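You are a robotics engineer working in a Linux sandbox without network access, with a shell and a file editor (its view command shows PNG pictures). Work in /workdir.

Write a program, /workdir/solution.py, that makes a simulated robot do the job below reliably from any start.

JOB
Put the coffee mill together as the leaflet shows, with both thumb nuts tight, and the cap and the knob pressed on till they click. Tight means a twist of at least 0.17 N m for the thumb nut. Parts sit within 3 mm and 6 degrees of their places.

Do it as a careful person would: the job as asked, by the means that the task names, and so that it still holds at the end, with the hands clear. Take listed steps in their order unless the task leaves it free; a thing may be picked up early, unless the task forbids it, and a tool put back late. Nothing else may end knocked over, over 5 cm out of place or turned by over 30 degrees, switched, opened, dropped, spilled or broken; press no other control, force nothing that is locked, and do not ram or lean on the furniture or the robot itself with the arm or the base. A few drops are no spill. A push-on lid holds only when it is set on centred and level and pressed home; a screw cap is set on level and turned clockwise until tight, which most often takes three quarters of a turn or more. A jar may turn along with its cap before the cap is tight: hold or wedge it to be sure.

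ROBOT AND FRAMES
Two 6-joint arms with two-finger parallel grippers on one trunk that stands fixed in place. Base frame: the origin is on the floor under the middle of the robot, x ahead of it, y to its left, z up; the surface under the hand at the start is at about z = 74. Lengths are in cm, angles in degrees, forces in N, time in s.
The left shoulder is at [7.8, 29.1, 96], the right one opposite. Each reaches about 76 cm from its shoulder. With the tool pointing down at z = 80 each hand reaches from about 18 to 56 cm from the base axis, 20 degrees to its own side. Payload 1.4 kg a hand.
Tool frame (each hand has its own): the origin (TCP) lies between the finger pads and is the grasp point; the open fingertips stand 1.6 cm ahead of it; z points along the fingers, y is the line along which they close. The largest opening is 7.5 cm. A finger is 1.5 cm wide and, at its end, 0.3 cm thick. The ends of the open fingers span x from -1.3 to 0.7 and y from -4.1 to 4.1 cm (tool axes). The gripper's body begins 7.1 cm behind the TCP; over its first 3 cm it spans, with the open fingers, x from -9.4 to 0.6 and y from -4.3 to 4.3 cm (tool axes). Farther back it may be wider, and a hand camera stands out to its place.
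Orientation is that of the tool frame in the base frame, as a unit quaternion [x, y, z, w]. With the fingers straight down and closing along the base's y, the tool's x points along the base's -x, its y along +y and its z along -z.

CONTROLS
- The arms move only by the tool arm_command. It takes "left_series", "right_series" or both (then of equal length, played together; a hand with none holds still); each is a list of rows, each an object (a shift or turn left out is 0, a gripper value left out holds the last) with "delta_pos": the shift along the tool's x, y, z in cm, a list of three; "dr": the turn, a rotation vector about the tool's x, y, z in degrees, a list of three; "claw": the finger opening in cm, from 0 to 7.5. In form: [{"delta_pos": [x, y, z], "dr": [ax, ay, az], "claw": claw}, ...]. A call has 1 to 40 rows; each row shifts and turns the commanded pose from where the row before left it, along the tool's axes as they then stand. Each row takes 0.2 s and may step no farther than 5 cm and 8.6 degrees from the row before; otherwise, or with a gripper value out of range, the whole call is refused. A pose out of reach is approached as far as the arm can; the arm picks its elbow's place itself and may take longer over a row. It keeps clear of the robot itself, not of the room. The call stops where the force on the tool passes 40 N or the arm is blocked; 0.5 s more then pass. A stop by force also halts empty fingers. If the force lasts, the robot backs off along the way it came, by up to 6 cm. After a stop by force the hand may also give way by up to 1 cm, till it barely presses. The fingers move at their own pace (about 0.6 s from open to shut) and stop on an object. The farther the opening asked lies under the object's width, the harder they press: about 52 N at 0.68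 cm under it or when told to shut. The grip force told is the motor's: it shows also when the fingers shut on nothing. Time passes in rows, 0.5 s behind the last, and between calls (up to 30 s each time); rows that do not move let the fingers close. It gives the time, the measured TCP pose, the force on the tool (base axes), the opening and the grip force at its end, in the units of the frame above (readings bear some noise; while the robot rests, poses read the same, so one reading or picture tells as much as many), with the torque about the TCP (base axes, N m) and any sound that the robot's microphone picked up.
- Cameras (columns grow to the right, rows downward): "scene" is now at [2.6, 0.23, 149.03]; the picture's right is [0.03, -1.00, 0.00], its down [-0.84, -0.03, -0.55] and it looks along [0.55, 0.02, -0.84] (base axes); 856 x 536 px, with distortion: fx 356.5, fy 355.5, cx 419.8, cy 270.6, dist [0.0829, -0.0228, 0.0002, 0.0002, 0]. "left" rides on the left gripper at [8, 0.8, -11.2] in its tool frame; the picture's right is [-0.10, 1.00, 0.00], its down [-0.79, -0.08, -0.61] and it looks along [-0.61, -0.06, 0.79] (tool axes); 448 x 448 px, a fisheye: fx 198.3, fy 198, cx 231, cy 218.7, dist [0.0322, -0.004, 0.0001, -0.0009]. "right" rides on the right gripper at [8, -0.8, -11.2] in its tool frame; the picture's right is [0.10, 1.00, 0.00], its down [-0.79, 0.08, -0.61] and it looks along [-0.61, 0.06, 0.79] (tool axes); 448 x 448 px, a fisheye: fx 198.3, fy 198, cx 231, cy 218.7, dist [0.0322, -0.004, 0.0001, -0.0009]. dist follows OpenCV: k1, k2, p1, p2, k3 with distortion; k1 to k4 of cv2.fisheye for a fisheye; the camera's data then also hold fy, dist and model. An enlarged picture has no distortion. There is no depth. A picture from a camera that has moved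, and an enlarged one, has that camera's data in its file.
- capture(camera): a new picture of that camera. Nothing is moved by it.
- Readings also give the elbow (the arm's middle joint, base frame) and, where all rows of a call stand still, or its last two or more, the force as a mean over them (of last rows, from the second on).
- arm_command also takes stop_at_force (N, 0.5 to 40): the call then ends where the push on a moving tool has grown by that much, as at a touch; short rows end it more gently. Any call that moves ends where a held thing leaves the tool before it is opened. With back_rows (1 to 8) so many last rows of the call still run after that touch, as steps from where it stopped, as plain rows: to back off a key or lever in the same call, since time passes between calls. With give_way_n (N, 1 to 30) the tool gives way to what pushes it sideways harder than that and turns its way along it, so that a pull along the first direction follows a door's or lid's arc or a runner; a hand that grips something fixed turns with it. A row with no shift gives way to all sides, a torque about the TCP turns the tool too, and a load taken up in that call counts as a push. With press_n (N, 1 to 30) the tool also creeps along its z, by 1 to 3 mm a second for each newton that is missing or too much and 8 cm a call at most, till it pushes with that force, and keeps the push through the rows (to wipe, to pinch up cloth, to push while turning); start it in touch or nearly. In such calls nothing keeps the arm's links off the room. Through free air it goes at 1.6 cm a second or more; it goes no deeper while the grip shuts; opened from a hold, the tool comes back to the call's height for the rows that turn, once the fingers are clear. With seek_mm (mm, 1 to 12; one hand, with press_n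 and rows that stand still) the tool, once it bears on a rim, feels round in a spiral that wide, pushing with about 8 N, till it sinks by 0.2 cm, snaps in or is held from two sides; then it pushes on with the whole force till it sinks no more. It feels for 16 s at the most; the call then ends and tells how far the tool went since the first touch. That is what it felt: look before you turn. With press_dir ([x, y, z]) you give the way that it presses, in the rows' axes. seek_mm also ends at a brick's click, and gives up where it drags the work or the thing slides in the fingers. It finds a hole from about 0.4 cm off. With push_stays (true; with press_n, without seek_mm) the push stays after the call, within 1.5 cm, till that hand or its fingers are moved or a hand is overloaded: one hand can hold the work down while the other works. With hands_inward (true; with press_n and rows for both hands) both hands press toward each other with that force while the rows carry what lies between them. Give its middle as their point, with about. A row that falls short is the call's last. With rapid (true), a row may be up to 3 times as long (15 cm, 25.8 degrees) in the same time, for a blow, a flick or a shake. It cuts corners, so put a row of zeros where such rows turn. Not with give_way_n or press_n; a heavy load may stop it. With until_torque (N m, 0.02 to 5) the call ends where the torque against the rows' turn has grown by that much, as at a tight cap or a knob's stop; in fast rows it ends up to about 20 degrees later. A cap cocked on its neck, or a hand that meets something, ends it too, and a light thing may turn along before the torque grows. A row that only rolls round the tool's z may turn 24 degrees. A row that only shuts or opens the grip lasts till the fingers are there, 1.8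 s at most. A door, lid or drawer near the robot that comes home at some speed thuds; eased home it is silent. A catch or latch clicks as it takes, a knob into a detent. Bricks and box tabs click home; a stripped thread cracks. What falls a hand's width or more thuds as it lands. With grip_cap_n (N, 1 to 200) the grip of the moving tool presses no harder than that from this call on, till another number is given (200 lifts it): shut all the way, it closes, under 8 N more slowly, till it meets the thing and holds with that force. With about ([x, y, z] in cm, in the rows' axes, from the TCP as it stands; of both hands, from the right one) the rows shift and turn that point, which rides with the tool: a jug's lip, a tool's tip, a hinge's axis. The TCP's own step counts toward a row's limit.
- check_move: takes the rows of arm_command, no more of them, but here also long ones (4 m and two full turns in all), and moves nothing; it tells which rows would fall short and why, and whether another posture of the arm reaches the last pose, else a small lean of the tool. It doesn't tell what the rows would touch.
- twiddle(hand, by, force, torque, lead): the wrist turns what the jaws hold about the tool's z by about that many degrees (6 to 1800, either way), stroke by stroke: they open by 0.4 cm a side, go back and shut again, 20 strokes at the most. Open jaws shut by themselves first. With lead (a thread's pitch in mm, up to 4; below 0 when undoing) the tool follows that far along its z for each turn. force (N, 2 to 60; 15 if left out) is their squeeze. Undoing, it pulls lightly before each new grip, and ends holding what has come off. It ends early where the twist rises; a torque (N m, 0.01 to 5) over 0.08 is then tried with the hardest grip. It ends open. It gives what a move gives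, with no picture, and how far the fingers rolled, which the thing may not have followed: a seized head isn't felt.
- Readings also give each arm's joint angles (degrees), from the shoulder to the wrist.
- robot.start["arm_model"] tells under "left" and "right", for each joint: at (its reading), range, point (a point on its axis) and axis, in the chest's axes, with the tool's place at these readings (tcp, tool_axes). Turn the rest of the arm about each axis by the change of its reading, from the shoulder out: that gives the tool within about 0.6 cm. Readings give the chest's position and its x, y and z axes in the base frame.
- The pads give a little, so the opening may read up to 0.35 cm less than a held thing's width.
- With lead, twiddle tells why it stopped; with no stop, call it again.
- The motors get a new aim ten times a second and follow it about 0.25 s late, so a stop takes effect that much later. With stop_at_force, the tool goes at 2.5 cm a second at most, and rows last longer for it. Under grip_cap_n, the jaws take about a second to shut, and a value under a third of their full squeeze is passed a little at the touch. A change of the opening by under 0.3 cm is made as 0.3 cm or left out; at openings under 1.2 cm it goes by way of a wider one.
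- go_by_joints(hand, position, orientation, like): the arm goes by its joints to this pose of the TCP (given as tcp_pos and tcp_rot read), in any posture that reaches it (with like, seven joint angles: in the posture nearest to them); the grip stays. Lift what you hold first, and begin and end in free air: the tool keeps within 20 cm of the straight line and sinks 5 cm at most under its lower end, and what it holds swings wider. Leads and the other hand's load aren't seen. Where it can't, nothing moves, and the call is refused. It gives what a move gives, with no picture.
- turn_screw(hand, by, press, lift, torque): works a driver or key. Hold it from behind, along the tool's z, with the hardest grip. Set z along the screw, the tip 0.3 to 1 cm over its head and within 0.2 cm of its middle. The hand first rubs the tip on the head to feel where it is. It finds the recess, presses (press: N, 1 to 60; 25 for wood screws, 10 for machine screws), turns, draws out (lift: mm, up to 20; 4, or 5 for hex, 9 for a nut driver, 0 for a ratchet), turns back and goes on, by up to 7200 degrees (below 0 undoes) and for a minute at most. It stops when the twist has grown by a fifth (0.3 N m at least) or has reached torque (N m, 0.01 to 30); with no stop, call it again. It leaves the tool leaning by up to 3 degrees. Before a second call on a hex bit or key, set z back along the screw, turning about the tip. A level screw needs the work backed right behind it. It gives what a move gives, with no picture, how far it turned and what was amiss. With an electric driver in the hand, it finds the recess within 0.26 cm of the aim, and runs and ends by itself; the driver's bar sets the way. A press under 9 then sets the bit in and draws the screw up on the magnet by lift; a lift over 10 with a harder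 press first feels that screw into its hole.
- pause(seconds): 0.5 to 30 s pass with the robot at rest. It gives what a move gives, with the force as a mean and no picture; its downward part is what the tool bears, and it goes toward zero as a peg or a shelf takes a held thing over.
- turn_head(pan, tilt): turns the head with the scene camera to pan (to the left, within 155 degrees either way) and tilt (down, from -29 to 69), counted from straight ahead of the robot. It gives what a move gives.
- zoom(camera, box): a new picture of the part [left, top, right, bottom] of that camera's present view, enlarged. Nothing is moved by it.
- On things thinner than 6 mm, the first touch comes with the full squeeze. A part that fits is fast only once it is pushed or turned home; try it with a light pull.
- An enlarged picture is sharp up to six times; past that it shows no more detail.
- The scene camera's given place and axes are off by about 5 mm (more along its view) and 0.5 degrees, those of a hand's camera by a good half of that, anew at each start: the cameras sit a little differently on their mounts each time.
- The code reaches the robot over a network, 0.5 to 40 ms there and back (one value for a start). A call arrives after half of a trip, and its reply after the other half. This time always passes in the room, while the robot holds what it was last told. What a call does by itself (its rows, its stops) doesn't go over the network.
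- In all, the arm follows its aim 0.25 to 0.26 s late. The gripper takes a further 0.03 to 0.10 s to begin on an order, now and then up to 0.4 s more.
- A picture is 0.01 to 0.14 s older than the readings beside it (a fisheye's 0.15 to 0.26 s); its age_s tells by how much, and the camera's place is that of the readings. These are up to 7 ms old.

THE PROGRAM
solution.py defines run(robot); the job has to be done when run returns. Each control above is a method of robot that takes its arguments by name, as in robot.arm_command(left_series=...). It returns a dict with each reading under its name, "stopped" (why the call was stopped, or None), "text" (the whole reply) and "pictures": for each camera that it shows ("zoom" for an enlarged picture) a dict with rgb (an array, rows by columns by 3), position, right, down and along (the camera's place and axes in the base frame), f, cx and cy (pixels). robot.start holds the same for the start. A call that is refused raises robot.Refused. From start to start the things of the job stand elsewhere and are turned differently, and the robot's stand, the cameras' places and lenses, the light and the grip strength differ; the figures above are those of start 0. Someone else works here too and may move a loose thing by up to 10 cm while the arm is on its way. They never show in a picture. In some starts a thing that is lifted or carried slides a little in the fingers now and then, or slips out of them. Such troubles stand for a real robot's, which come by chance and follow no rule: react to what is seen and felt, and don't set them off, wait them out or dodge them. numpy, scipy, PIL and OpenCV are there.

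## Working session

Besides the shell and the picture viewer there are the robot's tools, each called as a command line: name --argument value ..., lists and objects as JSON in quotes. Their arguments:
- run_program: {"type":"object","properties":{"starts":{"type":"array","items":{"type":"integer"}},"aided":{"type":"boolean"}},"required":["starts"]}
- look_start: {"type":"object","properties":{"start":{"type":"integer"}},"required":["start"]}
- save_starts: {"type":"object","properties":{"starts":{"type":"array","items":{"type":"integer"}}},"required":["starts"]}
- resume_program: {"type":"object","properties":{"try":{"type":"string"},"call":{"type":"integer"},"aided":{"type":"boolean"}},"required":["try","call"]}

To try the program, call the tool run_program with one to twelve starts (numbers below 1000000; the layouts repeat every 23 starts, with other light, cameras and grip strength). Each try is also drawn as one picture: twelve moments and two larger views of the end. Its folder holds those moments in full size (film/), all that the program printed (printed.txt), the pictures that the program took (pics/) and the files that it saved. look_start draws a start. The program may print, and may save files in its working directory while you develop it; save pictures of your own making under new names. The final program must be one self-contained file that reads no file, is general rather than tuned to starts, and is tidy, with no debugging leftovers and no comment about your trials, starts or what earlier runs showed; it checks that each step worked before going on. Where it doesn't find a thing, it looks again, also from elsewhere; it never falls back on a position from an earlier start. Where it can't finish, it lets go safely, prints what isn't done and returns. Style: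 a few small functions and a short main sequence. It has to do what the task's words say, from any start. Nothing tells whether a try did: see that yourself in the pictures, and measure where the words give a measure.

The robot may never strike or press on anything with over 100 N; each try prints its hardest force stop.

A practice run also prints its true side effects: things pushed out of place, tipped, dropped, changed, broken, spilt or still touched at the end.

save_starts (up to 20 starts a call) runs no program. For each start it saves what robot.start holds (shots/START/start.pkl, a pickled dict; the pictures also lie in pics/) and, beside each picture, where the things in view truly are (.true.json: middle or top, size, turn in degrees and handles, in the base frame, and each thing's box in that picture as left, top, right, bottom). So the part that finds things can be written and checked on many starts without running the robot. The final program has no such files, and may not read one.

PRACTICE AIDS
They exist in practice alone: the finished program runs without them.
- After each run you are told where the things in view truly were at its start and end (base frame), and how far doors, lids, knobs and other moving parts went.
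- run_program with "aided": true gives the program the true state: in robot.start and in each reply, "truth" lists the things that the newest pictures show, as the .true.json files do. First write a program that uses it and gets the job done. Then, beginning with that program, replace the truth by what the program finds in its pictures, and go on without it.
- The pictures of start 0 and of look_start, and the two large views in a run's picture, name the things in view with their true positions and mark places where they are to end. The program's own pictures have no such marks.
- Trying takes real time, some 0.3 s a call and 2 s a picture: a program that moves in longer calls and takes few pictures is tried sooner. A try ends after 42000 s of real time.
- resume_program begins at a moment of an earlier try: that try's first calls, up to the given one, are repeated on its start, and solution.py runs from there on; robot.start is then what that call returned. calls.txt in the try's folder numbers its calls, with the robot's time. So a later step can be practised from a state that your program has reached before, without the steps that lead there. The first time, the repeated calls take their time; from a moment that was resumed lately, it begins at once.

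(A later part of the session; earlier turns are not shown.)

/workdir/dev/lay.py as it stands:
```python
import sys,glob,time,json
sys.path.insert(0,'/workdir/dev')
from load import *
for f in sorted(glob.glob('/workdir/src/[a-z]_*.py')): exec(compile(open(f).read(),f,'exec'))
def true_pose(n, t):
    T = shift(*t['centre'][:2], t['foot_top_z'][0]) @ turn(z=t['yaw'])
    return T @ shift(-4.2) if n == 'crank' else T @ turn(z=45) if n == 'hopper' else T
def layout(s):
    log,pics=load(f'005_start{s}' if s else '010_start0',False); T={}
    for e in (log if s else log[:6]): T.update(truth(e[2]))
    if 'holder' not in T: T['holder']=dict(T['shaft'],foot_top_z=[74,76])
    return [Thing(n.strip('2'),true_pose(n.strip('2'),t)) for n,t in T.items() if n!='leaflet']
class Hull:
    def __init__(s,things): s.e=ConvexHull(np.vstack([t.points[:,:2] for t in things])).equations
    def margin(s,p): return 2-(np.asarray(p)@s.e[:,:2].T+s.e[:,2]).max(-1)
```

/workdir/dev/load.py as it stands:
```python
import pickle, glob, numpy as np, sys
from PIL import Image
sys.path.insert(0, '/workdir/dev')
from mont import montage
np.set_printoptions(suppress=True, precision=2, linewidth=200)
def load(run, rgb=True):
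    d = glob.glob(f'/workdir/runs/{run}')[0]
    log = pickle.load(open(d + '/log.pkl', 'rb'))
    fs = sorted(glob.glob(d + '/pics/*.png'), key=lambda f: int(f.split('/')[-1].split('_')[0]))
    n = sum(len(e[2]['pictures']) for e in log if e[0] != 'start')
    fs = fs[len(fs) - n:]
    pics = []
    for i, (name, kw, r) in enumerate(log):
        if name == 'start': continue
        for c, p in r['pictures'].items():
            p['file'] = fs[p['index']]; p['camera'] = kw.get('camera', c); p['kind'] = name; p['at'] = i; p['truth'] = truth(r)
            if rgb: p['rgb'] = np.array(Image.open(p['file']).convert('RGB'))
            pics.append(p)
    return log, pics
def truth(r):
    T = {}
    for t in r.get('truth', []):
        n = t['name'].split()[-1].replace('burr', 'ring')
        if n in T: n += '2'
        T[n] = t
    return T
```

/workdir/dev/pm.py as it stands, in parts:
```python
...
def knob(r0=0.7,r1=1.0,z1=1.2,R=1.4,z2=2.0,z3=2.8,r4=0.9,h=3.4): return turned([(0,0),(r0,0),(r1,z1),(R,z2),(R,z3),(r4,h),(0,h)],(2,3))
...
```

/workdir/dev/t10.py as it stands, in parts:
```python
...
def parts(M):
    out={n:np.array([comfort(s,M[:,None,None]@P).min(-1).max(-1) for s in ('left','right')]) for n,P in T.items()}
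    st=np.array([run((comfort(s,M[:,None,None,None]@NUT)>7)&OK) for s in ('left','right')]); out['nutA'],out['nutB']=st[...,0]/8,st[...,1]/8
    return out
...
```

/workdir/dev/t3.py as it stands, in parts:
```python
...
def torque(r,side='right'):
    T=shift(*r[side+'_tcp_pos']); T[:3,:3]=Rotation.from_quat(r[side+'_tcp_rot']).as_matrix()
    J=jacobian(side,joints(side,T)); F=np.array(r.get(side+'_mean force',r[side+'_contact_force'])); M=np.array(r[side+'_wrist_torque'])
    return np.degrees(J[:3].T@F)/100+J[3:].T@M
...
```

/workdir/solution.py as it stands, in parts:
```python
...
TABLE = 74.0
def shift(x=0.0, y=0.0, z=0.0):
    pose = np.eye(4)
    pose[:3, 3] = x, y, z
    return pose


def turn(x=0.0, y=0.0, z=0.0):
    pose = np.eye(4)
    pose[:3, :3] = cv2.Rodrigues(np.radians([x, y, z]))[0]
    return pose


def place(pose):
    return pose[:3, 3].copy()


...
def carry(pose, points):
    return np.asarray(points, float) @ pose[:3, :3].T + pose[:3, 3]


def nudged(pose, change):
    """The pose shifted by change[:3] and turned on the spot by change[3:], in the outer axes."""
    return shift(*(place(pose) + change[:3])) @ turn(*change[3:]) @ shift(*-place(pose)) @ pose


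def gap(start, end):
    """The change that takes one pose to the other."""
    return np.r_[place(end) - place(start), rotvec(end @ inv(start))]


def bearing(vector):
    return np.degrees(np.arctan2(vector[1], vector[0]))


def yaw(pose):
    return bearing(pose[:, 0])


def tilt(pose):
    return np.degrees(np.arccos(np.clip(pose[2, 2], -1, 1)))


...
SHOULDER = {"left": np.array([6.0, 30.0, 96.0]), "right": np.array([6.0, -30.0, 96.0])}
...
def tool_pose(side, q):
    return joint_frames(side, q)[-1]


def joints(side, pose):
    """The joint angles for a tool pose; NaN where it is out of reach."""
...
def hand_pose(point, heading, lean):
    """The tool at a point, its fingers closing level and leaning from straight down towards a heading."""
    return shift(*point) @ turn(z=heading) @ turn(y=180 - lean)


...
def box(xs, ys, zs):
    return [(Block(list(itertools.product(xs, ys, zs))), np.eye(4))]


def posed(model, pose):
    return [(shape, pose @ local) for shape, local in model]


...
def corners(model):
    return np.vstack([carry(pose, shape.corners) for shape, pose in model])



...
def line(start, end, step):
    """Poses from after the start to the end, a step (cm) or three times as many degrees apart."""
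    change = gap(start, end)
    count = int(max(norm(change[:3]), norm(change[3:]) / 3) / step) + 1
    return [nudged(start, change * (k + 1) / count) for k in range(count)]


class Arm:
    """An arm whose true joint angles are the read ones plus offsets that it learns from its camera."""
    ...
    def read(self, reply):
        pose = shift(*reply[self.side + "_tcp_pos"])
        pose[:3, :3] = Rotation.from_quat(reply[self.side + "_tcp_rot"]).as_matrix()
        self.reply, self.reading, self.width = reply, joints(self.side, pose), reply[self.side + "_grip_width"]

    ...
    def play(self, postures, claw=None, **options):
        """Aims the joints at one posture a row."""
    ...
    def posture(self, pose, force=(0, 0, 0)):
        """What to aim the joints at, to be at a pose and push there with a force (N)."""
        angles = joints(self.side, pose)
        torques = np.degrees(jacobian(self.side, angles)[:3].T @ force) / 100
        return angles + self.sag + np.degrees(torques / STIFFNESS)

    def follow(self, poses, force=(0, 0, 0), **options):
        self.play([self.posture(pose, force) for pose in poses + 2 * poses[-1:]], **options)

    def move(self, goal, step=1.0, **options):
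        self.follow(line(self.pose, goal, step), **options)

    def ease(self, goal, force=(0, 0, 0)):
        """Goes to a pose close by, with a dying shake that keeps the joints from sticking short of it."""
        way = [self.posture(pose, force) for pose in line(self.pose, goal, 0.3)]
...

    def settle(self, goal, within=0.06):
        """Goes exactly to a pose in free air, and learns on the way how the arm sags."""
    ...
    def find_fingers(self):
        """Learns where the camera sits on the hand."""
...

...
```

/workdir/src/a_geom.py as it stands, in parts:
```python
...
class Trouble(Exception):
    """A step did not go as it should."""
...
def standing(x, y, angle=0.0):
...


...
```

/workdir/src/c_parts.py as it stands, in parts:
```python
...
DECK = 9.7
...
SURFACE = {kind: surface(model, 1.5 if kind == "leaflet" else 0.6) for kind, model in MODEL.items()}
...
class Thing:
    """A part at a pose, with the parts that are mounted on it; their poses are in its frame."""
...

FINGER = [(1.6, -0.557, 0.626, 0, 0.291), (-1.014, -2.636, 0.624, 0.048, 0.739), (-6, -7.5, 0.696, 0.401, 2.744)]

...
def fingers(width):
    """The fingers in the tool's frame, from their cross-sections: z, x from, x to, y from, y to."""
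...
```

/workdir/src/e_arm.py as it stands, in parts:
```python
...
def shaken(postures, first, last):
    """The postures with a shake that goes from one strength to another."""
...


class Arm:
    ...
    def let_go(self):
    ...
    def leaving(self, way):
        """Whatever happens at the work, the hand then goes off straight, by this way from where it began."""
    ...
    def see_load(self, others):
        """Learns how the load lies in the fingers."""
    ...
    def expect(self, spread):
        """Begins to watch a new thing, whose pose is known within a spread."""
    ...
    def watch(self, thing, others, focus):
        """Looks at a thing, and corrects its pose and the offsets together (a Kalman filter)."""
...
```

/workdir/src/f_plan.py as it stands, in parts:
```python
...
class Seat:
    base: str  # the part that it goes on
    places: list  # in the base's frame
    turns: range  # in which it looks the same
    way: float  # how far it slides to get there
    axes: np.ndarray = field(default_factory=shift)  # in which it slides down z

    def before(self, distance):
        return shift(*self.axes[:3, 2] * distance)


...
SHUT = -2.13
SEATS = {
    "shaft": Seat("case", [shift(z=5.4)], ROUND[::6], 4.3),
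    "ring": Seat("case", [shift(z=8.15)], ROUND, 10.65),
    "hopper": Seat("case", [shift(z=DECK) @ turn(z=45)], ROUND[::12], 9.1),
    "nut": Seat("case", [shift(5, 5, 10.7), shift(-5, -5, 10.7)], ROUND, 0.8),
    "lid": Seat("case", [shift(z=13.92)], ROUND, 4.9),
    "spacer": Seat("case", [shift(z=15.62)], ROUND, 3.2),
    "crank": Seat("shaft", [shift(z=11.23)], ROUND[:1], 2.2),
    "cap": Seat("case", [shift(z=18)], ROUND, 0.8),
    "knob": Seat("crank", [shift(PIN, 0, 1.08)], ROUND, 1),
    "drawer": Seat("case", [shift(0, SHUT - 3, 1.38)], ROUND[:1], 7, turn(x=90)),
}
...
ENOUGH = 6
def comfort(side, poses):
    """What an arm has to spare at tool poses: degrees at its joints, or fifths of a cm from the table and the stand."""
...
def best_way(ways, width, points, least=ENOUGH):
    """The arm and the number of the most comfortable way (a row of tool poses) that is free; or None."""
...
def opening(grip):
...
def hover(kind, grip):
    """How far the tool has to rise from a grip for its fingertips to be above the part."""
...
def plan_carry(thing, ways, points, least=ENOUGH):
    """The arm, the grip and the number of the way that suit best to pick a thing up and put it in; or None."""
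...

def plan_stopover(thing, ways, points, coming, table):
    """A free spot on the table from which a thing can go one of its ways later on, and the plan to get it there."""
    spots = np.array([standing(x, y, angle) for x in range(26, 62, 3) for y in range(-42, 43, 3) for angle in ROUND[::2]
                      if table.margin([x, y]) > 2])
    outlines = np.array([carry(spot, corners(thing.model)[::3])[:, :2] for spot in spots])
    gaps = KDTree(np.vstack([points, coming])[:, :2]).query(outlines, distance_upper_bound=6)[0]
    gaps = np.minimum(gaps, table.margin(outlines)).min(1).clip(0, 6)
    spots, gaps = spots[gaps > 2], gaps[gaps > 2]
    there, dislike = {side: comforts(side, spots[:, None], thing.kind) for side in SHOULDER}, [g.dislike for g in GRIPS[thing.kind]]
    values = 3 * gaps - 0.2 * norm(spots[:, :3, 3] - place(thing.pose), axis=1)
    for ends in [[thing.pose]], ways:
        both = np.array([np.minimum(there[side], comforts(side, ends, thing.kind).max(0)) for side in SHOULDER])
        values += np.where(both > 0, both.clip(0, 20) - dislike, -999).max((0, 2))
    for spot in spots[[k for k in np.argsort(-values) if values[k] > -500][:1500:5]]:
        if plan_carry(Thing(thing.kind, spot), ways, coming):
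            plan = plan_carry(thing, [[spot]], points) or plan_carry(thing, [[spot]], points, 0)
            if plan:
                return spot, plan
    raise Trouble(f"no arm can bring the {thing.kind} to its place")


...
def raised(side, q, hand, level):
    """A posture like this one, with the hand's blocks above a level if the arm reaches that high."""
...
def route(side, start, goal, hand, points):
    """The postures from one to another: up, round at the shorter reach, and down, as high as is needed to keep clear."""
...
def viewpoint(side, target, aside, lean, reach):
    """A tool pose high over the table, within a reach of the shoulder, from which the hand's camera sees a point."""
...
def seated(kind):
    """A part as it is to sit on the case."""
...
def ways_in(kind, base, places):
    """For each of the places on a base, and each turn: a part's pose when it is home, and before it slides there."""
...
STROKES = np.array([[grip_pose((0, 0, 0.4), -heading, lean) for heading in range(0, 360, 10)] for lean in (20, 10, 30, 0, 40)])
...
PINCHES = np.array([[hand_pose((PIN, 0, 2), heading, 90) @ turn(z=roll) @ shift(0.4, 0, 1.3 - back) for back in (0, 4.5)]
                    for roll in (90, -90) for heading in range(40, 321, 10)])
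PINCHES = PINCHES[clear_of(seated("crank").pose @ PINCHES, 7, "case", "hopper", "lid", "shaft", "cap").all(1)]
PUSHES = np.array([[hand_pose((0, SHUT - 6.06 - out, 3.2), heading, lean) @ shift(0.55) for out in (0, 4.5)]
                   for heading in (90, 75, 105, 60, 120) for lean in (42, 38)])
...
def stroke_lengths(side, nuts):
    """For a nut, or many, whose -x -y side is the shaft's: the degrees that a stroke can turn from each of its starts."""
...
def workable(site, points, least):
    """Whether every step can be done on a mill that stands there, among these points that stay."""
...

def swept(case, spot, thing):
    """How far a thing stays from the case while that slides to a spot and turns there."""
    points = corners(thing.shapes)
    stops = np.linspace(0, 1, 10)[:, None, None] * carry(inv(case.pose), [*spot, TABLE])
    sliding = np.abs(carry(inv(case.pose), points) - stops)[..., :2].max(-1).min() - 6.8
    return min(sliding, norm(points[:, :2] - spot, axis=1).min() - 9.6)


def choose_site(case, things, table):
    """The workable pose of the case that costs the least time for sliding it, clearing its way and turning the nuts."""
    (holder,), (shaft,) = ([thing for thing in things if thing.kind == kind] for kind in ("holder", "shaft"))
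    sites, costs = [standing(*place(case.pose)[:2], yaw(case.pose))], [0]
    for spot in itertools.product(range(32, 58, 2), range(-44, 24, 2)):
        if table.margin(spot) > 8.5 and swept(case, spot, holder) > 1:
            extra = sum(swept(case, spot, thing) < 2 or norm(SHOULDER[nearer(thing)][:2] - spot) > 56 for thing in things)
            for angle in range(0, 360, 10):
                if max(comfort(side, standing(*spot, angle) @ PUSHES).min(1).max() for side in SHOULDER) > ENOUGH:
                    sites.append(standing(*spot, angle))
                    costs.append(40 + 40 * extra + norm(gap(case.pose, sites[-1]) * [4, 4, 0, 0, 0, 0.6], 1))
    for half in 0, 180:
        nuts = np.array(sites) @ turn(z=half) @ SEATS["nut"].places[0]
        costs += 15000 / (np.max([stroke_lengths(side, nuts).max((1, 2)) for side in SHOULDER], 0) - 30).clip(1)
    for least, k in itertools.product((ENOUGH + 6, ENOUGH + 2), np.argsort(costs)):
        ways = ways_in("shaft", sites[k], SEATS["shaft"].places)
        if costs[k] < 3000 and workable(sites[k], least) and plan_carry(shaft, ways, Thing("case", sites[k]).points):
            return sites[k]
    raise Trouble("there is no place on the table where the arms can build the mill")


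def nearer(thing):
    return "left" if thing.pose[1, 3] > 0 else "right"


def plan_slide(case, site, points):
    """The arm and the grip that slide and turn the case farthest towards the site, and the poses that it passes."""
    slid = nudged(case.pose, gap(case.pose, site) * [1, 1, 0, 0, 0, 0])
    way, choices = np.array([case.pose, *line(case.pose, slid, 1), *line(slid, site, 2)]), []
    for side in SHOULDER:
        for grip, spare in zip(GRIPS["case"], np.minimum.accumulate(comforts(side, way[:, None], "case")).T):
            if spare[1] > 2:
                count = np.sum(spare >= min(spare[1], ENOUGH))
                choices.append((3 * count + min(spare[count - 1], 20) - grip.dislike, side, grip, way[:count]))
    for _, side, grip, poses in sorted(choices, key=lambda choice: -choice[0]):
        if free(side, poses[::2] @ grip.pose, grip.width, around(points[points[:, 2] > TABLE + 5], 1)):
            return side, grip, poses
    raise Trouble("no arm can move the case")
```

```bash
cd /workdir && python - <<'E'
f='src/f_plan.py'
s=open(f).read()
a=s.index('def swept'); b=s.index('def nearer')
s=s[:a]+'''def swept(case, spot, thing):
    """How far a thing stays from the case while that slides to a spot and turns there."""
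    points = thing.points[::7]
    points = points[points[:, 2] < TABLE + DECK + 2]
    stops = np.linspace(0, 1, 10)[:, None, None] * carry(inv(case.pose), [*spot, TABLE])
    sliding = np.abs(carry(inv(case.pose), points) - stops[1:])[..., :2].max(-1).min() - 6.8
    return min(sliding, norm(points[:, :2] - spot, axis=1).min() - 9.6)


def choose_site(case, loose, fixed, table):
    """The workable pose of the case that costs the least time for sliding it, clearing its way and turning the nuts."""
    stuck = [thing for thing in loose if thing.kind == "shaft"
             or not plan_carry(thing, [[thing.pose]], points_of([case, *loose, *fixed], thing), 0)]
    sites, costs = [standing(*place(case.pose)[:2], yaw(case.pose))], [0]
    for spot in itertools.product(range(32, 58, 2), range(-44, 24, 2)):
        if table.margin(spot) > 8.5 and all(swept(case, spot, thing) > 1.5 for thing in fixed + stuck):
            extra = sum(swept(case, spot, thing) < 1.5 or norm(SHOULDER[nearer(thing)][:2] - spot) > 56 for thing in loose)
            for angle in range(0, 360, 10):
                if max(comfort(side, standing(*spot, angle) @ PUSHES).min(1).max() for side in SHOULDER) > ENOUGH:
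                    sites.append(standing(*spot, angle))
                    costs.append(40 + 40 * extra + norm(gap(case.pose, sites[-1]) * [4, 4, 0, 0, 0, 0.6], 1))
    for half in 0, 180:
        nuts = np.array(sites) @ turn(z=half) @ SEATS["nut"].places[0]
        costs += 15000 / (np.max([stroke_lengths(side, nuts).max((1, 2)) for side in SHOULDER], 0) - 30).clip(1)
    shaft = next(thing for thing in loose if thing.kind == "shaft")
    for least, k in itertools.product((ENOUGH + 6, ENOUGH + 2), np.argsort(costs)):
        if costs[k] < 3000 and workable(sites[k], points_of(fixed), least):
            if plan_carry(shaft, ways_in("shaft", sites[k], SEATS["shaft"].places), Thing("case", sites[k]).points):
                return sites[k]
    raise Trouble("there is no place on the table where the arms can build the mill")


'''+s[b:]
open(f,'w').write(s)
c='src/c_parts.py'
s=open(c).read()
s=s.replace('''FINGER = [''','''def points_of(things, *left_out):
    return np.vstack([np.zeros((0, 3))] + [thing.points for thing in things if thing not in left_out])


FINGER = [''')
open(c,'w').write(s)
E
cat > src/h_bench.py <<'E'
# ---------------------------------------------------------------- getting about, picking up and putting down

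PARKED = {side: tool_pose(side, [swing, -35, 125, 55, 0, 0]) for side, swing in (("left", 80), ("right", -80))}
ON_TABLE = np.array([0.6, 0.6, 0.03, 0.1, 0.1, 4])


class Bench:
    """The two arms, and what is known of the mill, the loose parts and the things that are to stay."""

    def __init__(self, robot):
        self.robot, self.arms = robot, {side: Arm(robot, side) for side in SHOULDER}
        self.mill, self.loose, self.fixed, self.table = None, [], [], None

    @property
    def things(self):
        return [self.mill, *self.loose, *self.fixed] if self.mill else []

    def points(self, *left_out):
        return points_of(self.things, *left_out)

    def near(self, arm, thing=None):
        """The shapes that may hide a thing from an arm's camera."""
        return [shape for other in self.things if other is not thing and norm(gap(other.pose, arm.pose)[:2]) < 22
                for shape in other.shapes]

    def travel(self, arm, goal, claw=None, above=TABLE):
        hand = fingers(arm.width if claw is None else claw)
        if arm.load:
            own = corners(arm.load.model)
            hand += posed(box(*zip(own.min(0), own.max(0))), arm.load.pose)
        path = route(arm.side, arm.angles, raised(arm.side, joints(arm.side, goal), hand, above), hand, self.points())
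        if arm.play(np.r_[path, path[-1:], path[-1:]] + arm.sag, claw=claw)["stopped"]:
            raise Trouble(f"the {arm.side} arm met something on its way")

    def park(self, *arms):
        for arm in arms:
            if norm(gap(arm.pose, PARKED[arm.side])[:3]) > 4:
                self.travel(arm, PARKED[arm.side])

    def use(self, side):
        """One arm, with the other one out of its way."""
        self.park(*(arm for arm in self.arms.values() if arm.side != side))
        return self.arms[side]

    def watch_mill(self, arm):
        focus = corners(self.mill.shapes)
        if arm.pose[2, 3] > TABLE + DECK and self.mill.parts:
            focus = focus[focus[:, 2] > TABLE + DECK - 2]
        arm.watch(self.mill, self.near(arm, self.mill), focus)

    def view_mill(self, arm, aside=0, lean=20, reach=50):
        self.travel(arm, viewpoint(arm.side, top_of(self.mill), aside, lean, reach), claw=7.5)
        self.watch_mill(arm)

    def approach(self, arm, pose, claw=None):
        """Brings the tool to a pose in the mill's frame, and looks at the mill from above it first."""
        arm.expect(ON_TABLE * [0.5, 0.5, 1, 1, 1, 0.3])
        for level in top_of(self.mill)[2] + 1.5, TABLE:
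            if norm(gap(arm.pose, self.mill.pose @ pose)[:3]) > 2:
                self.travel(arm, self.mill.pose @ pose, claw, level)
                self.watch_mill(arm)
                claw = None
        if claw is not None:
            arm.grip(claw)


def top_of(thing):
    return np.r_[place(thing.pose)[:2], thing.points[:, 2].max()]


def reach_for(bench, arm, thing, grip, claw, height):
    """Brings the hand to a height over its grip on a thing that stands on the table, by two looks at the thing."""
    bench.travel(arm, shift(z=height + 3) @ thing.pose @ grip.pose, claw)
    arm.expect(ON_TABLE + np.array([0, 0, 0, 1, 1, 0]) * (thing.kind == "shaft"))
    arm.watch(thing, bench.near(arm, thing), corners(thing.shapes))
    arm.settle(shift(z=height) @ thing.pose @ grip.pose, 0.2)
    arm.watch(thing, bench.near(arm, thing), corners(thing.shapes))
    if norm(gap(arm.pose, thing.pose @ grip.pose)[:2]) > 0.25:
        arm.ease(shift(z=height) @ thing.pose @ grip.pose)


def reach_down(arm, thing, grip):
    arm.ease(thing.pose @ grip.pose)
    if norm(gap(arm.pose, thing.pose @ grip.pose)[:3]) > 0.45:
        raise Trouble(f"the fingers did not get down to the {thing.kind}")


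def pick_up(bench, arm, thing, grip):
    reach_for(bench, arm, thing, grip, opening(grip), hover(thing.kind, grip))
    with arm.leaving(np.array([0, 0, 2.5])):
        reach_down(arm, thing, grip)
        held = inv(arm.pose) @ thing.pose
        arm.grip(0)
        if arm.width < 0.03 or abs(arm.width + 0.15 - grip.width) > 0.4:
            raise Trouble(f"the fingers did not close on the {thing.kind}")
        bench.loose.remove(thing)
        arm.load = Thing(thing.kind, held)
    arm.see_load(bench.near(arm))


def put_down(bench, arm, spot):
    def tool(height):
        return shift(z=height) @ spot @ inv(arm.load.pose)

    bench.travel(arm, tool(3.5))
    arm.see_load(bench.near(arm))
    arm.settle(tool(1), 0.25)
    with arm.leaving(np.array([0, 0, 4])):
        arm.ease(tool(-0.2))
        bench.loose.append(Thing(arm.load.kind, spot))
        arm.let_go()


def stop_over(bench, thing, ways, coming):
    """Moves a part to a spot that is clear of what is coming, and from which it can go one of its ways."""
    spot, (side, grip, _) = plan_stopover(thing, ways, bench.points(thing), coming, bench.table)
    arm = bench.use(side)
    pick_up(bench, arm, thing, grip)
    put_down(bench, arm, spot)


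E
cat > src/i_steps.py <<'E'
# ---------------------------------------------------------------- setting the case where the arms can work on it


def learn_arms(bench):
    """Learns each arm's offsets from three looks at the case."""
    for side in SHOULDER:
        arm = bench.use(side)
        bench.travel(arm, viewpoint(side, top_of(bench.mill), 0, 10, 30), claw=7.5)
        arm.find_fingers()
        arm.expect(ON_TABLE)
        for view in (0, 10, 30), (-30, 20, 55), (30, 30, 55):
            bench.view_mill(arm, *view)


def mill_before(kind, site):
    """The mill as it will stand at a site when a part's turn has come."""
    return Thing("case", site, [seated(earlier) for earlier in list(SEATS)[:list(SEATS).index(kind)]])


def clear_site(bench, site):
    """Takes away the parts that the case would push along, or that the mill would put out of reach."""
    case, spot = bench.mill, place(site)[:2]
    stays = norm(gap(case.pose, site) * [1, 1, 0, 0, 0, 0.3]) < 1
    track = [] if stays else [Thing("case", pose) for pose in slide_way(case.pose, site)[::4]]
    for thing in [thing for thing in bench.loose if thing.kind != "shaft"]:
        mill, seat = mill_before(thing.kind, site), SEATS[thing.kind]
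        later, now = (plan_carry(thing, [[thing.pose]], points, 0) for points in (mill.points, bench.points(thing)))
        if now and (not later or not stays and swept(case, spot, thing) < 1.5):
            ways = ways_in(thing.kind, site @ seated(seat.base).pose, seat.places)
            stop_over(bench, thing, ways, points_of([mill, *bench.loose, *bench.fixed], thing), points_of(track))


def set_case(bench):
    """Slides the case to its site, with the fingers spread in its bore."""
    case, site = bench.mill, choose_site(bench.mill, bench.loose, bench.fixed, bench.table)
    clear_site(bench, site)
    for _ in range(7):
        if norm(gap(case.pose, site) * [1, 1, 0, 0, 0, 0.3]) < 1.2:
            return
        side, grip, way = plan_slide(case, site, bench.points(case))
        arm = bench.use(side)
        reach_for(bench, arm, case, grip, 0.5, 3)
        with arm.leaving(np.array([0, 0, 3])):
            reach_down(arm, case, grip)
            arm.grip(4.5)
            arm.follow(way @ grip.pose, force=(0, 0, 5))
            arm.play(shaken([arm.posture(way[-1] @ grip.pose, (0, 0, 5))] * 6, 1.5, 0))
            slid = arm.pose @ inv(grip.pose)
            case.pose = standing(*place(slid)[:2], yaw(slid))
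            arm.follow([arm.pose])
        arm.expect(ON_TABLE)
        bench.watch_mill(arm)
    raise Trouble("the case does not follow the hand")


# ---------------------------------------------------------------- fitting the parts

SPOTS = np.mgrid[-0.45:0.46:0.03, -0.45:0.46:0.03].reshape(2, -1).T


def feel_for_hole(arm, tool, where, twist):
    """Pecks at the likeliest spots, one after the other, till the load sinks in."""
    level, odds = where()[2], np.exp(-0.5 * (norm(SPOTS - where()[:2] / 2, axis=1) / 0.15)**2)
    for k in range(14):
        odds *= 1 - 0.9 * np.exp(-0.5 * (norm(SPOTS - where()[:2], axis=1) / 0.07)**2)
        down = [arm.posture(tool(*SPOTS[odds.argmax()], level + height, twist * (k % 3 - 1) * (k > 2)))
                for height in (*np.linspace(0.3, 0.05, 8), -0.2, -0.5, *[-0.55] * 7)]
        up = arm.posture(tool(*where()[:2], level + 0.5))
        arm.play([up, up] + shaken(down[:8], 1, 0.2) + down[8:10] + shaken(down[10:], 0.7, 0))
        if where()[2] < level - 0.25:
            return
    raise Trouble(f"the {arm.load.kind} does not go on")


def slide_home(arm, home, axes, seat):
    """Slides the load down the z of the axes to its home in short steps; where it is held up, it feels for the hole."""
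    def tool(x, y, z, twist=0):
        return shift(*axes @ [x, y, z]) @ home @ turn(z=twist) @ inv(arm.load.pose)

    def where():
        return gap(home, arm.pose @ arm.load.pose)[:3] @ axes

    aside = np.zeros(2)
    for _ in range(15):
        aim = max(where()[2] - min(0.55 + seat.way / 4, 2), -0.15)
        arm.ease(tool(*aside, aim))
        if where()[2] > aim + 0.55:
            feel_for_hole(arm, tool, where, seat.twist)
            aside = where()[:2]
        elif aim < 0:
            return
    raise Trouble(f"the {arm.load.kind} does not go home")


def check_seated(bench, arm, part, tilting=0.5):
    """Looks whether a part sits on the mill where it should, and gives its pose there."""
    rest = Thing("case", bench.mill.pose, [other for other in bench.mill.parts if other is not part])
    thing = Thing(part.kind, rest.pose @ part.pose)
    seen = arm.see(thing, [0.1, 0.1, 0.1, tilting, tilting, 2], rest.shapes + arm.hand(), corners(thing.shapes))
    sight = place(seen) - place(arm.pose @ arm.mount)
    if norm(np.cross(gap(thing.pose, seen)[:3], sight / norm(sight))) > 0.35 or tilt(inv(thing.pose) @ seen) > 10:
        raise Trouble(f"the {part.kind} does not sit right")
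    return inv(rest.pose) @ seen


def put_on(bench, arm, home):
    """Fits the load to the mill; its home is given in the mill's frame."""
    mill, part, seat = bench.mill, Thing(arm.load.kind, home), SEATS[arm.load.kind]

    def tool(distance):
        return seat.before(distance) @ part.pose @ inv(arm.load.pose)

    bench.approach(arm, tool(seat.way + 2.5))
    arm.settle(mill.pose @ tool(seat.way + 1), 0.2)
    arm.see_load(mill.shapes)
    bench.watch_mill(arm)
    if part.kind == "knob":
        crank = mill.part("crank")
        seen = check_seated(bench, arm, crank, 2)
        part.pose, crank.pose = seen @ inv(crank.pose) @ part.pose, seen
    arm.settle(mill.pose @ tool(seat.way + 0.3))
    axes = (mill.pose @ seat.axes)[:3, :3]
    with arm.leaving(1.5 * axes[:, 2]):
        slide_home(arm, mill.pose @ part.pose, axes, seat)
        arm.let_go()
        part.pose = shift(z=-seat.drop) @ part.pose
        mill.parts.append(part)
    seen = check_seated(bench, arm, part, 3 if part.kind == "crank" else 0.5)
    if part.kind == "crank":
        part.pose = seen


def fit(bench, kind, count=1):
    """Brings a loose part to its seat, by a stop on the table if one arm cannot do that in one grip."""
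    mill, seat = bench.mill, SEATS[kind]
    taken = [place(part.pose) for part in mill.parts if part.kind == kind]
    if len(taken) >= count:
        return
    base = mill.part(seat.base).pose if kind == "knob" else seated(seat.base).pose
    ways = ways_in(kind, mill.pose @ base, [spot for spot in seat.places if all(norm(place(spot) - at) > 3 for at in taken)])
    homes, things = inv(mill.pose) @ ways[:, 0], [thing for thing in bench.loose if thing.kind == kind]
    for least in ENOUGH, 2, 2:
        for thing in things:
            plan = plan_carry(thing, ways, bench.points(thing), least)
            if plan:
                side, grip, k = plan
                pick_up(bench, bench.use(side), thing, grip)
                return put_on(bench, bench.arms[side], homes[k])
        stop_over(bench, things[0], ways, bench.points(things[0]), mill.points)
    raise Trouble(f"no arm can bring the {kind} to its place")


# ---------------------------------------------------------------- making the parts fast

TIGHT, NUT_HOME = 0.25, 10.06


def wrench(arm, poses, idle):
    """Turns on through the poses one by one, bearing down, till the twist is TIGHT over the idle one. Gives the twists."""
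    twists = []
    for pose, before in zip(poses, idle):
        twists.append(arm.follow([pose], force=(0, 0, -5))[arm.side + "_wrist_torque"][2])
        if twists[-1] - before > TIGHT:
            break
    return twists


def tighten(bench):
    """Screws the last nut down, stroke by stroke."""
    mill, nut = bench.mill, bench.mill.part("nut")
    stud = turn(z=bearing(place(nut.pose)) - 45) @ shift(5, 5, NUT_HOME + 0.05)
    lengths = np.array([stroke_lengths(side, mill.pose @ stud) for side in SHOULDER])
    side, lean, first = np.unravel_index(lengths.argmax(), lengths.shape)
    stroke = np.array([stud @ turn(z=-angle) @ STROKES[lean, first] for angle in np.arange(0, lengths.max() + 1, 7)])
    arm, up = bench.use(list(SHOULDER)[side]), shift(z=2.2)
    bench.approach(arm, up @ stroke[len(stroke) // 2], claw=3.3)
    for way in stroke[len(stroke) // 2:], stroke[::-1]:
        arm.follow(up @ mill.pose @ way)
        bench.watch_mill(arm)
    arm.settle(up @ mill.pose @ stroke[0], 0.15)
    with arm.leaving(np.array([0, 0, 1])):
        arm.ease(mill.pose @ stroke[0])
        screw_down(arm, mill.pose @ stroke)
    nut.pose = shift(*place(nut.pose)[:2], NUT_HOME)
    arm.expect(ON_TABLE)
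    bench.watch_mill(arm)
    check_seated(bench, arm, nut)


def screw_down(arm, stroke):
    idle = None
    for _ in range(600 // len(stroke)):
        arm.grip(0)
        if not 1.9 < arm.width < 2.6:
            raise Trouble("the fingers did not close on the nut")
        if idle is None:
            idle = np.resize(wrench(arm, stroke, [0.1] * len(stroke)), len(stroke))
        elif arm.follow(stroke, force=(0, 0, -2), until_torque=0.12)["stopped"]:
            got = np.argmin([norm(gap(arm.pose, pose)[3:]) for pose in stroke])
            twists = wrench(arm, stroke[got:], idle[got:])
            if twists[-1] - idle[got + len(twists) - 1] > TIGHT:
                return arm.follow([arm.pose])
        arm.follow([*stroke[::-1], stroke[0]], claw=3.3)
    raise Trouble("the nut does not get tight")


def press_cap(bench):
    """Presses on top of the cap with the shut fingers, harder and harder till it snaps."""
    mill, top = bench.mill, corners(bench.mill.part("cap").shapes)[:, 2].max()
    ways = np.array([[hand_pose((0, 0, top + height), heading, lean) @ shift(-0.626) for height in (-0.1, 0.4, 2)]
                     for heading in ROUND for lean in (20, 28, 35, 41)])
    arm, (touch, close, above) = choose_way(bench, ways, 0.3)
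    bench.approach(arm, above, claw=0.25)
    arm.settle(mill.pose @ above, 0.2)
    bench.watch_mill(arm)
    arm.settle(mill.pose @ close)
    arm.heard.clear()
    with arm.leaving(np.array([0, 0, 2.5])):
        arm.ease(mill.pose @ touch)
        start = arm.pose
        for force in range(3, 37, 3):
            arm.follow([start] * 2, force=(0, 0, -force))
            if arm.heard & CLICKS:
                return
    raise Trouble("the cap did not click")


CLICKS = {"snap", "click"}


def choose_way(bench, ways, width):
    """The arm for, and the best of, some ways that are given in the mill's frame."""
    choice = best_way(bench.mill.pose @ ways, width, bench.points(bench.mill), 1)
    if not choice:
        raise Trouble("no arm gets at the mill")
    return bench.use(choice[0]), ways[choice[1]]


def press_knob(bench):
    """Pinches the knob and the crank together; a push from above would lever the cap off."""
    mill, crank = bench.mill, bench.mill.part("crank")
    level = seated("crank").pose @ turn(z=yaw(crank.pose))
    arm, (pinch, before) = choose_way(bench, level @ PINCHES, 7)
    bench.approach(arm, before, claw=7.2)
    arm.settle(mill.pose @ before, 0.15)
    arm.heard.clear()
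    with arm.leaving(-arm.pose[:3, 2]):
        arm.ease(mill.pose @ pinch)
        for force in 6, 12, 18, 25, 35, 50:
            arm.grip(0, force)
            if arm.heard & CLICKS:
                break
        if abs(arm.width - 4.25) > 0.3:
            raise Trouble("the knob did not go home")
        if abs(yaw(crank.pose)) > 1.5:
            arm.move(mill.pose @ turn(z=-yaw(crank.pose)) @ pinch, 0.2)
        arm.grip(7.2)


def shut_drawer(bench):
    """Pushes the drawer home by its knob."""
    mill, drawer = bench.mill, bench.mill.part("drawer")
    arm, (shut, before) = choose_way(bench, PUSHES, 0.4)
    bench.approach(arm, before, claw=0.4)
    arm.settle(mill.pose @ before, 0.15)
    with arm.leaving(carry(turn(z=yaw(mill.pose)), (0, -0.5, 0.3))):
        arm.ease(mill.pose @ shift(y=0.5) @ shut)
        drawer.pose = shift(0, SHUT, drawer.pose[2, 3])
    bench.watch_mill(arm)
    check_seated(bench, arm, drawer)


E
cat > src/j_main.py <<'E'
# ---------------------------------------------------------------- the job

STEPS = [
    ("looking the case over", learn_arms), ("setting the case within reach", set_case),
    ("the shaft", fit, "shaft"), ("the ring burr", fit, "ring"), ("the hopper", fit, "hopper"),
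    ("the first nut", fit, "nut"), ("tightening it", tighten), ("the second nut", fit, "nut", 2), ("tightening it", tighten),
    ("the lid", fit, "lid"), ("the spacer", fit, "spacer"), ("the crank", fit, "crank"),
    ("the cap", fit, "cap"), ("pressing it on", press_cap), ("the knob", fit, "knob"), ("pressing it on", press_knob),
    ("the drawer", fit, "drawer"), ("shutting it", shut_drawer),
]


def attempt(bench, step, *details):
    """Does a step; after trouble it empties the hands, looks at the table anew and tries again."""
    for again in range(1):
        try:
            if again or not bench.mill:
                bench.park(*bench.arms.values())
                survey(bench)
            step(bench, *details)
            return True
        except Trouble as trouble:
            print("Trouble:", trouble)
    return False


def run(robot):
    bench = Bench(robot)
    for k, (_, *step) in enumerate(STEPS):
        if not attempt(bench, *step):
            print("Not done:", ", ".join(name for name, *_ in STEPS[k:]))
            break
    bench.park(*bench.arms.values())
E
python - <<'E'
def sub(f,a,b):
    s=open(f).read(); assert s.count(a)==1,(f,a,s.count(a)); open(f,'w').write(s.replace(a,b))
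f='/workdir/src/f_plan.py'
sub(f,'''    axes: np.ndarray''','''    drop: float = 0  # how far it sinks when it is let go
    twist: float = 0  # by which its turn is tried either way when it does not go on
    axes: np.ndarray''')
sub(f,'ROUND, 10.65)','ROUND, 10.65, drop=0.25)')
sub(f,'ROUND[::12], 9.1)','ROUND[::12], 9.1, twist=1.5)')
sub(f,'ROUND[:1], 2.2)','ROUND[:1], 2.2, twist=12)')
sub(f,'7, turn(x=90))','7, drop=0.25, axes=turn(x=90))')
sub(f,'''def plan_slide(case, site, points):''','''def slide_way(start, site):
    slid = nudged(start, gap(start, site) * [1, 1, 0, 0, 0, 0])
    return np.array([start, *line(start, slid, 1), *line(slid, site, 2)])


def plan_slide(case, site, points):''')
sub(f,'''    slid = nudged(case.pose, gap(case.pose, site) * [1, 1, 0, 0, 0, 0])
    way, choices = np.array([case.pose, *line(case.pose, slid, 1), *line(slid, site, 2)]), []
''','''    way, choices = slide_way(case.pose, site), []
''')
sub(f,'def plan_stopover(thing, ways, points, coming, table):','def plan_stopover(thing, ways, points, coming, barred, table):')
sub(f,'np.vstack([points, coming])','np.vstack([points, coming, barred])')
h='/workdir/src/h_bench.py'
sub(h,'ways, coming):','ways, coming, barred):')
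sub(h,'coming, bench.table)','coming, barred, bench.table)')
E
cat > dev/fake.py <<'E'
# offline dry run of the whole program on a kinematic robot
from lay import *
import lay, collections
LEAF={0:(74,-2,19),1:(75.3,4.3,6),2:(75.5,1.6,7.5),3:(70.4,-15.7,-38),4:(68.9,-16.8,-1),5:(66,-26,-6),6:(71.3,-8.2,0),7:(70,4,8),8:(69.7,13.1,-5.6),9:(58.2,-34.9,-35),10:(70,20,3),11:(66,-1,5),12:(68,0,0)}
START=pickle.load(open(glob.glob('/workdir/shots/*/start.pkl')[0],'rb'))
class Fake:
    class Refused(Exception): pass
    def __init__(s):
        s.start=START; s.t=0; s.calls=0; s.pics=0; s.P={}; s.w={}
        for side in SHOULDER:
            P=shift(*START[side+'_tcp_pos']); P[:3,:3]=Rotation.from_quat(START[side+'_tcp_rot']).as_matrix(); s.P[side]=P; s.w[side]=7.5
        s.strokes=0; s.notes=[]
    def arm_command(s,**kw):
        side='left' if 'left_series' in kw else 'right'; s.calls+=1
        fr=sys._getframe(); names={}
        while fr: names[fr.f_code.co_name]=fr; fr=fr.f_back
        for r in kw[side+'_series']:
            assert norm(r.get('delta_pos',0))<=5 and norm(r.get('dr',0))<=8.6
            s.P[side]=s.P[side]@shift(*r.get('delta_pos',(0,0,0)))@turn(*r.get('dr',(0,0,0))); s.t+=.2
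            q=joints(side,s.P[side])
            if min((q-LOWEST).min(),(HIGHEST-q).min())<-.5: s.notes.append(('limit',q.round().tolist(),list(names)[1:5]))
            if 'claw' in r:
                s.t+=.4; s.w[side]=r['claw']
                if r['claw']==0: s.w[side]=names['pick_up'].f_locals['grip'].width-.15 if 'pick_up' in names else 4.3 if 'press_knob' in names else 2.13
        s.t+=.5; rep=dict(text='heard: snap',stopped=None)
        if 'screw_down' not in names: s.strokes=0
        if 'until_torque' in kw:
            s.strokes+=7*(len(kw[side+'_series'])-2); rep['stopped']=s.strokes>2200
        for d in SHOULDER: rep.update({d+'_tcp_pos':place(s.P[d]),d+'_tcp_rot':Rotation.from_matrix(s.P[d][:3,:3]).as_quat(),d+'_grip_width':s.w[d],d+'_wrist_torque':[0,0,.4*(s.strokes>2200)]})
        return rep
def see(self,thing,*a): self.robot.pics+=1; return thing.pose
Arm.see=see; Arm.find_fingers=lambda s:None
def jitter(th,seed):
    rg=np.random.default_rng(seed); tab=Hull([t for t in th if t.kind!='leaflet'])
    for t in th:
        if t.kind in('leaflet','shaft'): continue
        oth=KDTree(points_of([o for o in th if o.kind!='shaft'],t)[:,:2]); r=3 if t.kind=='case' else 5 if t.kind=='holder' else 9
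        for _ in range(60):
            P=standing(*(place(t.pose)[:2]+rg.normal(0,r,2)),rg.uniform(0,360)); pts=carry(P,SURFACE[t.kind])[:,:2]
            if tab.margin(pts).min()>0 and oth.query(pts)[0].min()>3.5: t.pose=P; break
    [t for t in th if t.kind=='shaft'][0].pose=shift(z=1)@[t for t in th if t.kind=='holder'][0].pose
def dry(s,seed=0,verbose=True):
    th=layout(s)+[Thing('leaflet',standing(*LEAF[s]))]; tab=Hull(th[:-1]); R=Fake(); log=[]
    if seed: jitter(th,seed*100+s)
    def survey(b):
        b.mill=[t for t in th if t.kind=='case'][0]; b.fixed=[t for t in th if t.kind in('holder','leaflet')]; b.loose=[t for t in th if t.kind in SEATS]; b.table=tab; R.b=b
    lay.survey=survey; pu,pd,ps=pick_up,put_down,plan_slide
    def pu2(b,a,t,g): log.append(a.side[0].upper()+t.kind+('*' if g.dislike>=25 else '')); pu(b,a,t,g)
    def pd2(b,a,sp): log[-1]+='>'; pd(b,a,sp)
    def ps2(*a): r=ps(*a); log.append(r[0][0].upper()+'slide'); return r
    lay.pick_up,lay.put_down,lay.plan_slide=pu2,pd2,ps2; t=time.time()
    run(R); m=R.b.mill.pose
    print(s,seed,place(m)[:2].round(),round(yaw(m)),' '.join(log),f'| sim {R.t:.0f} calls {R.calls} pics {R.pics} cpu {time.time()-t:.0f}',R.notes[:1],flush=True)
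    return R
if __name__=='__main__':
    for seed in eval(sys.argv[2]):
        for s in eval(sys.argv[1]): dry(s,seed)
E
cd dev; export OMP_NUM_THREADS=1; (timeout 560 python fake.py 'range(0,7)' '[0]' > o1.txt 2>&1 &  timeout 560 python fake.py 'range(7,13)' '[0]' > o2.txt 2>&1; wait); cut -c1-260 o1.txt o2.txt
```

```text
Trouble: no arm can bring the drawer to its place
Not done: setting the case within reach, the shaft, the ring burr, the hopper, the first nut, tightening it, the second nut, tightening it, the lid, the spacer, the crank, the cap, pressing it on, the knob, pressing it on, the drawer, shutting it
0 0 [56.  3.] -83  | sim 65 calls 12 pics 6 cpu 5 []
Trouble: the case does not follow the hand
Not done: setting the case within reach, the shaft, the ring burr, the hopper, the first nut, tightening it, the second nut, tightening it, the lid, the spacer, the crank, the cap, pressing it on, the knob, pressing it on, the drawer, shutting it
1 0 [45.  1.] -130 Rring> Lspacer> Rnut> Lslide Lslide Lslide Lslide Lslide Lslide Lslide | sim 326 calls 102 pics 39 cpu 15 []
Trouble: the case does not follow the hand
Not done: setting the case within reach, the shaft, the ring burr, the hopper, the first nut, tightening it, the second nut, tightening it, the lid, the spacer, the crank, the cap, pressing it on, the knob, pressing it on, the drawer, shutting it
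2 0 [50. -2.] -150 Lslide Rslide Lslide Lslide Lslide Lslide Lslide | sim 234 calls 71 pics 27 cpu 8 []
Trouble: the case does not follow the hand
Not done: setting the case within reach, the shaft, the ring burr, the hopper, the first nut, tightening it, the second nut, tightening it, the lid, the spacer, the crank, the cap, pressing it on, the knob, pressing it on, the drawer, shutting it
3 0 [48.  1.] -130 Lslide Lslide Lslide Lslide Lslide Lslide Lslide | sim 214 calls 70 pics 27 cpu 5 []
Trouble: the case does not follow the hand
Not done: setting the case within reach, the shaft, the ring burr, the hopper, the first nut, tightening it, the second nut, tightening it, the lid, the spacer, the crank, the cap, pressing it on, the knob, pressing it on, the drawer, shutting it
4 0 [ 45. -10.] -140 Rslide Rslide Rslide Rslide Rslide Rslide Rslide | sim 200 calls 68 pics 27 cpu 7 []
Trouble: the case does not follow the hand
Not done: setting the case within reach, the shaft, the ring burr, the hopper, the first nut, tightening it, the second nut, tightening it, the lid, the spacer, the crank, the cap, pressing it on, the knob, pressing it on, the drawer, shutting it
5 0 [ 44. -28.] -10 Rslide Rslide Rslide Rslide Rslide Rslide Rslide | sim 189 calls 69 pics 27 cpu 8 []
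Trouble: the case does not follow the hand
Not done: setting the case within reach, the shaft, the ring burr, the hopper, the first nut, tightening it, the second nut, tightening it, the lid, the spacer, the crank, the cap, pressing it on, the knob, pressing it on, the drawer, shutting it
6 0 [52. -1.] -130 Rnut> Lslide Rslide Rslide Rslide Rslide Rslide Rslide | sim 266 calls 83 pics 31 cpu 12 []
Trouble: the case does not follow the hand
Not done: setting the case within reach, the shaft, the ring burr, the hopper, the first nut, tightening it, the second nut, tightening it, the lid, the spacer, the crank, the cap, pressing it on, the knob, pressing it on, the drawer, shutting it
7 0 [42.  5.] -10 Lslide Lslide Lslide Lslide Lslide Lslide Lslide | sim 206 calls 69 pics 27 cpu 7 []
Trouble: the case does not follow the hand
Not done: setting the case within reach, the shaft, the ring burr, the hopper, the first nut, tightening it, the second nut, tightening it, the lid, the spacer, the crank, the cap, pressing it on, the knob, pressing it on, the drawer, shutting it
8 0 [52. -1.] -130 Rslide Rslide Rslide Rslide Rslide Rslide Rslide | sim 195 calls 68 pics 27 cpu 7 []
Traceback (most recent call last):
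  File "/workdir/dev/fake.py", line 57, in <module>
    for s in eval(sys.argv[1]): dry(s,seed)
                                ~~~^^^^^^^^
  File "/workdir/dev/fake.py", line 52, in dry
    run(R); m=R.b.mill.pose
    ~~~^^^
  File "/workdir/src/j_main.py", line 30, in run
    if not attempt(bench, *step):
           ~~~~~~~^^^^^^^^^^^^^^
  File "/workdir/src/j_main.py", line 20, in attempt
    step(bench, *details)
    ~~~~^^^^^^^^^^^^^^^^^
  File "/workdir/src/i_steps.py", line 183, in tighten
    screw_down(arm, mill.pose @ stroke)
    ~~~~~~~~~~^^^^^^^^^^^^^^^^^^^^^^^^^
  File "/workdir/src/i_steps.py", line 198, in screw_down
    elif arm.follow(stroke, force=(0, 0, -2), until_torque=0.12)["stopped"]:
         ~~~~~~~~~~^^^^^^^^^^^^^^^^^^^^^^^^^^^^^^^^^^^^^^^^^^^^^
  File "/workdir/src/e_arm.py", line 95, in follow
    return self.play([self.posture(pose, force) for pose in [*poses, poses[-1]]], **options)
           ~~~~~~~~~^^^^^^^^^^^^^^^^^^^^^^^^^^^^^^^^^^^^^^^^^^^^^^^^^^^^^^^^^^^^^^^^^^^^^^^^
  File "/workdir/src/e_arm.py", line 74, in play
    self.relax()
    ~~~~~~~~~~^^
  File "/workdir/src/e_arm.py", line 85, in relax
    self.read(self.robot.go_by_joints(hand=self.side, position=place(self.aim).tolist(),
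              ^^^^^^^^^^^^^^^^^^^^^^^
AttributeError: 'Fake' object has no attribute 'go_by_joints'
```

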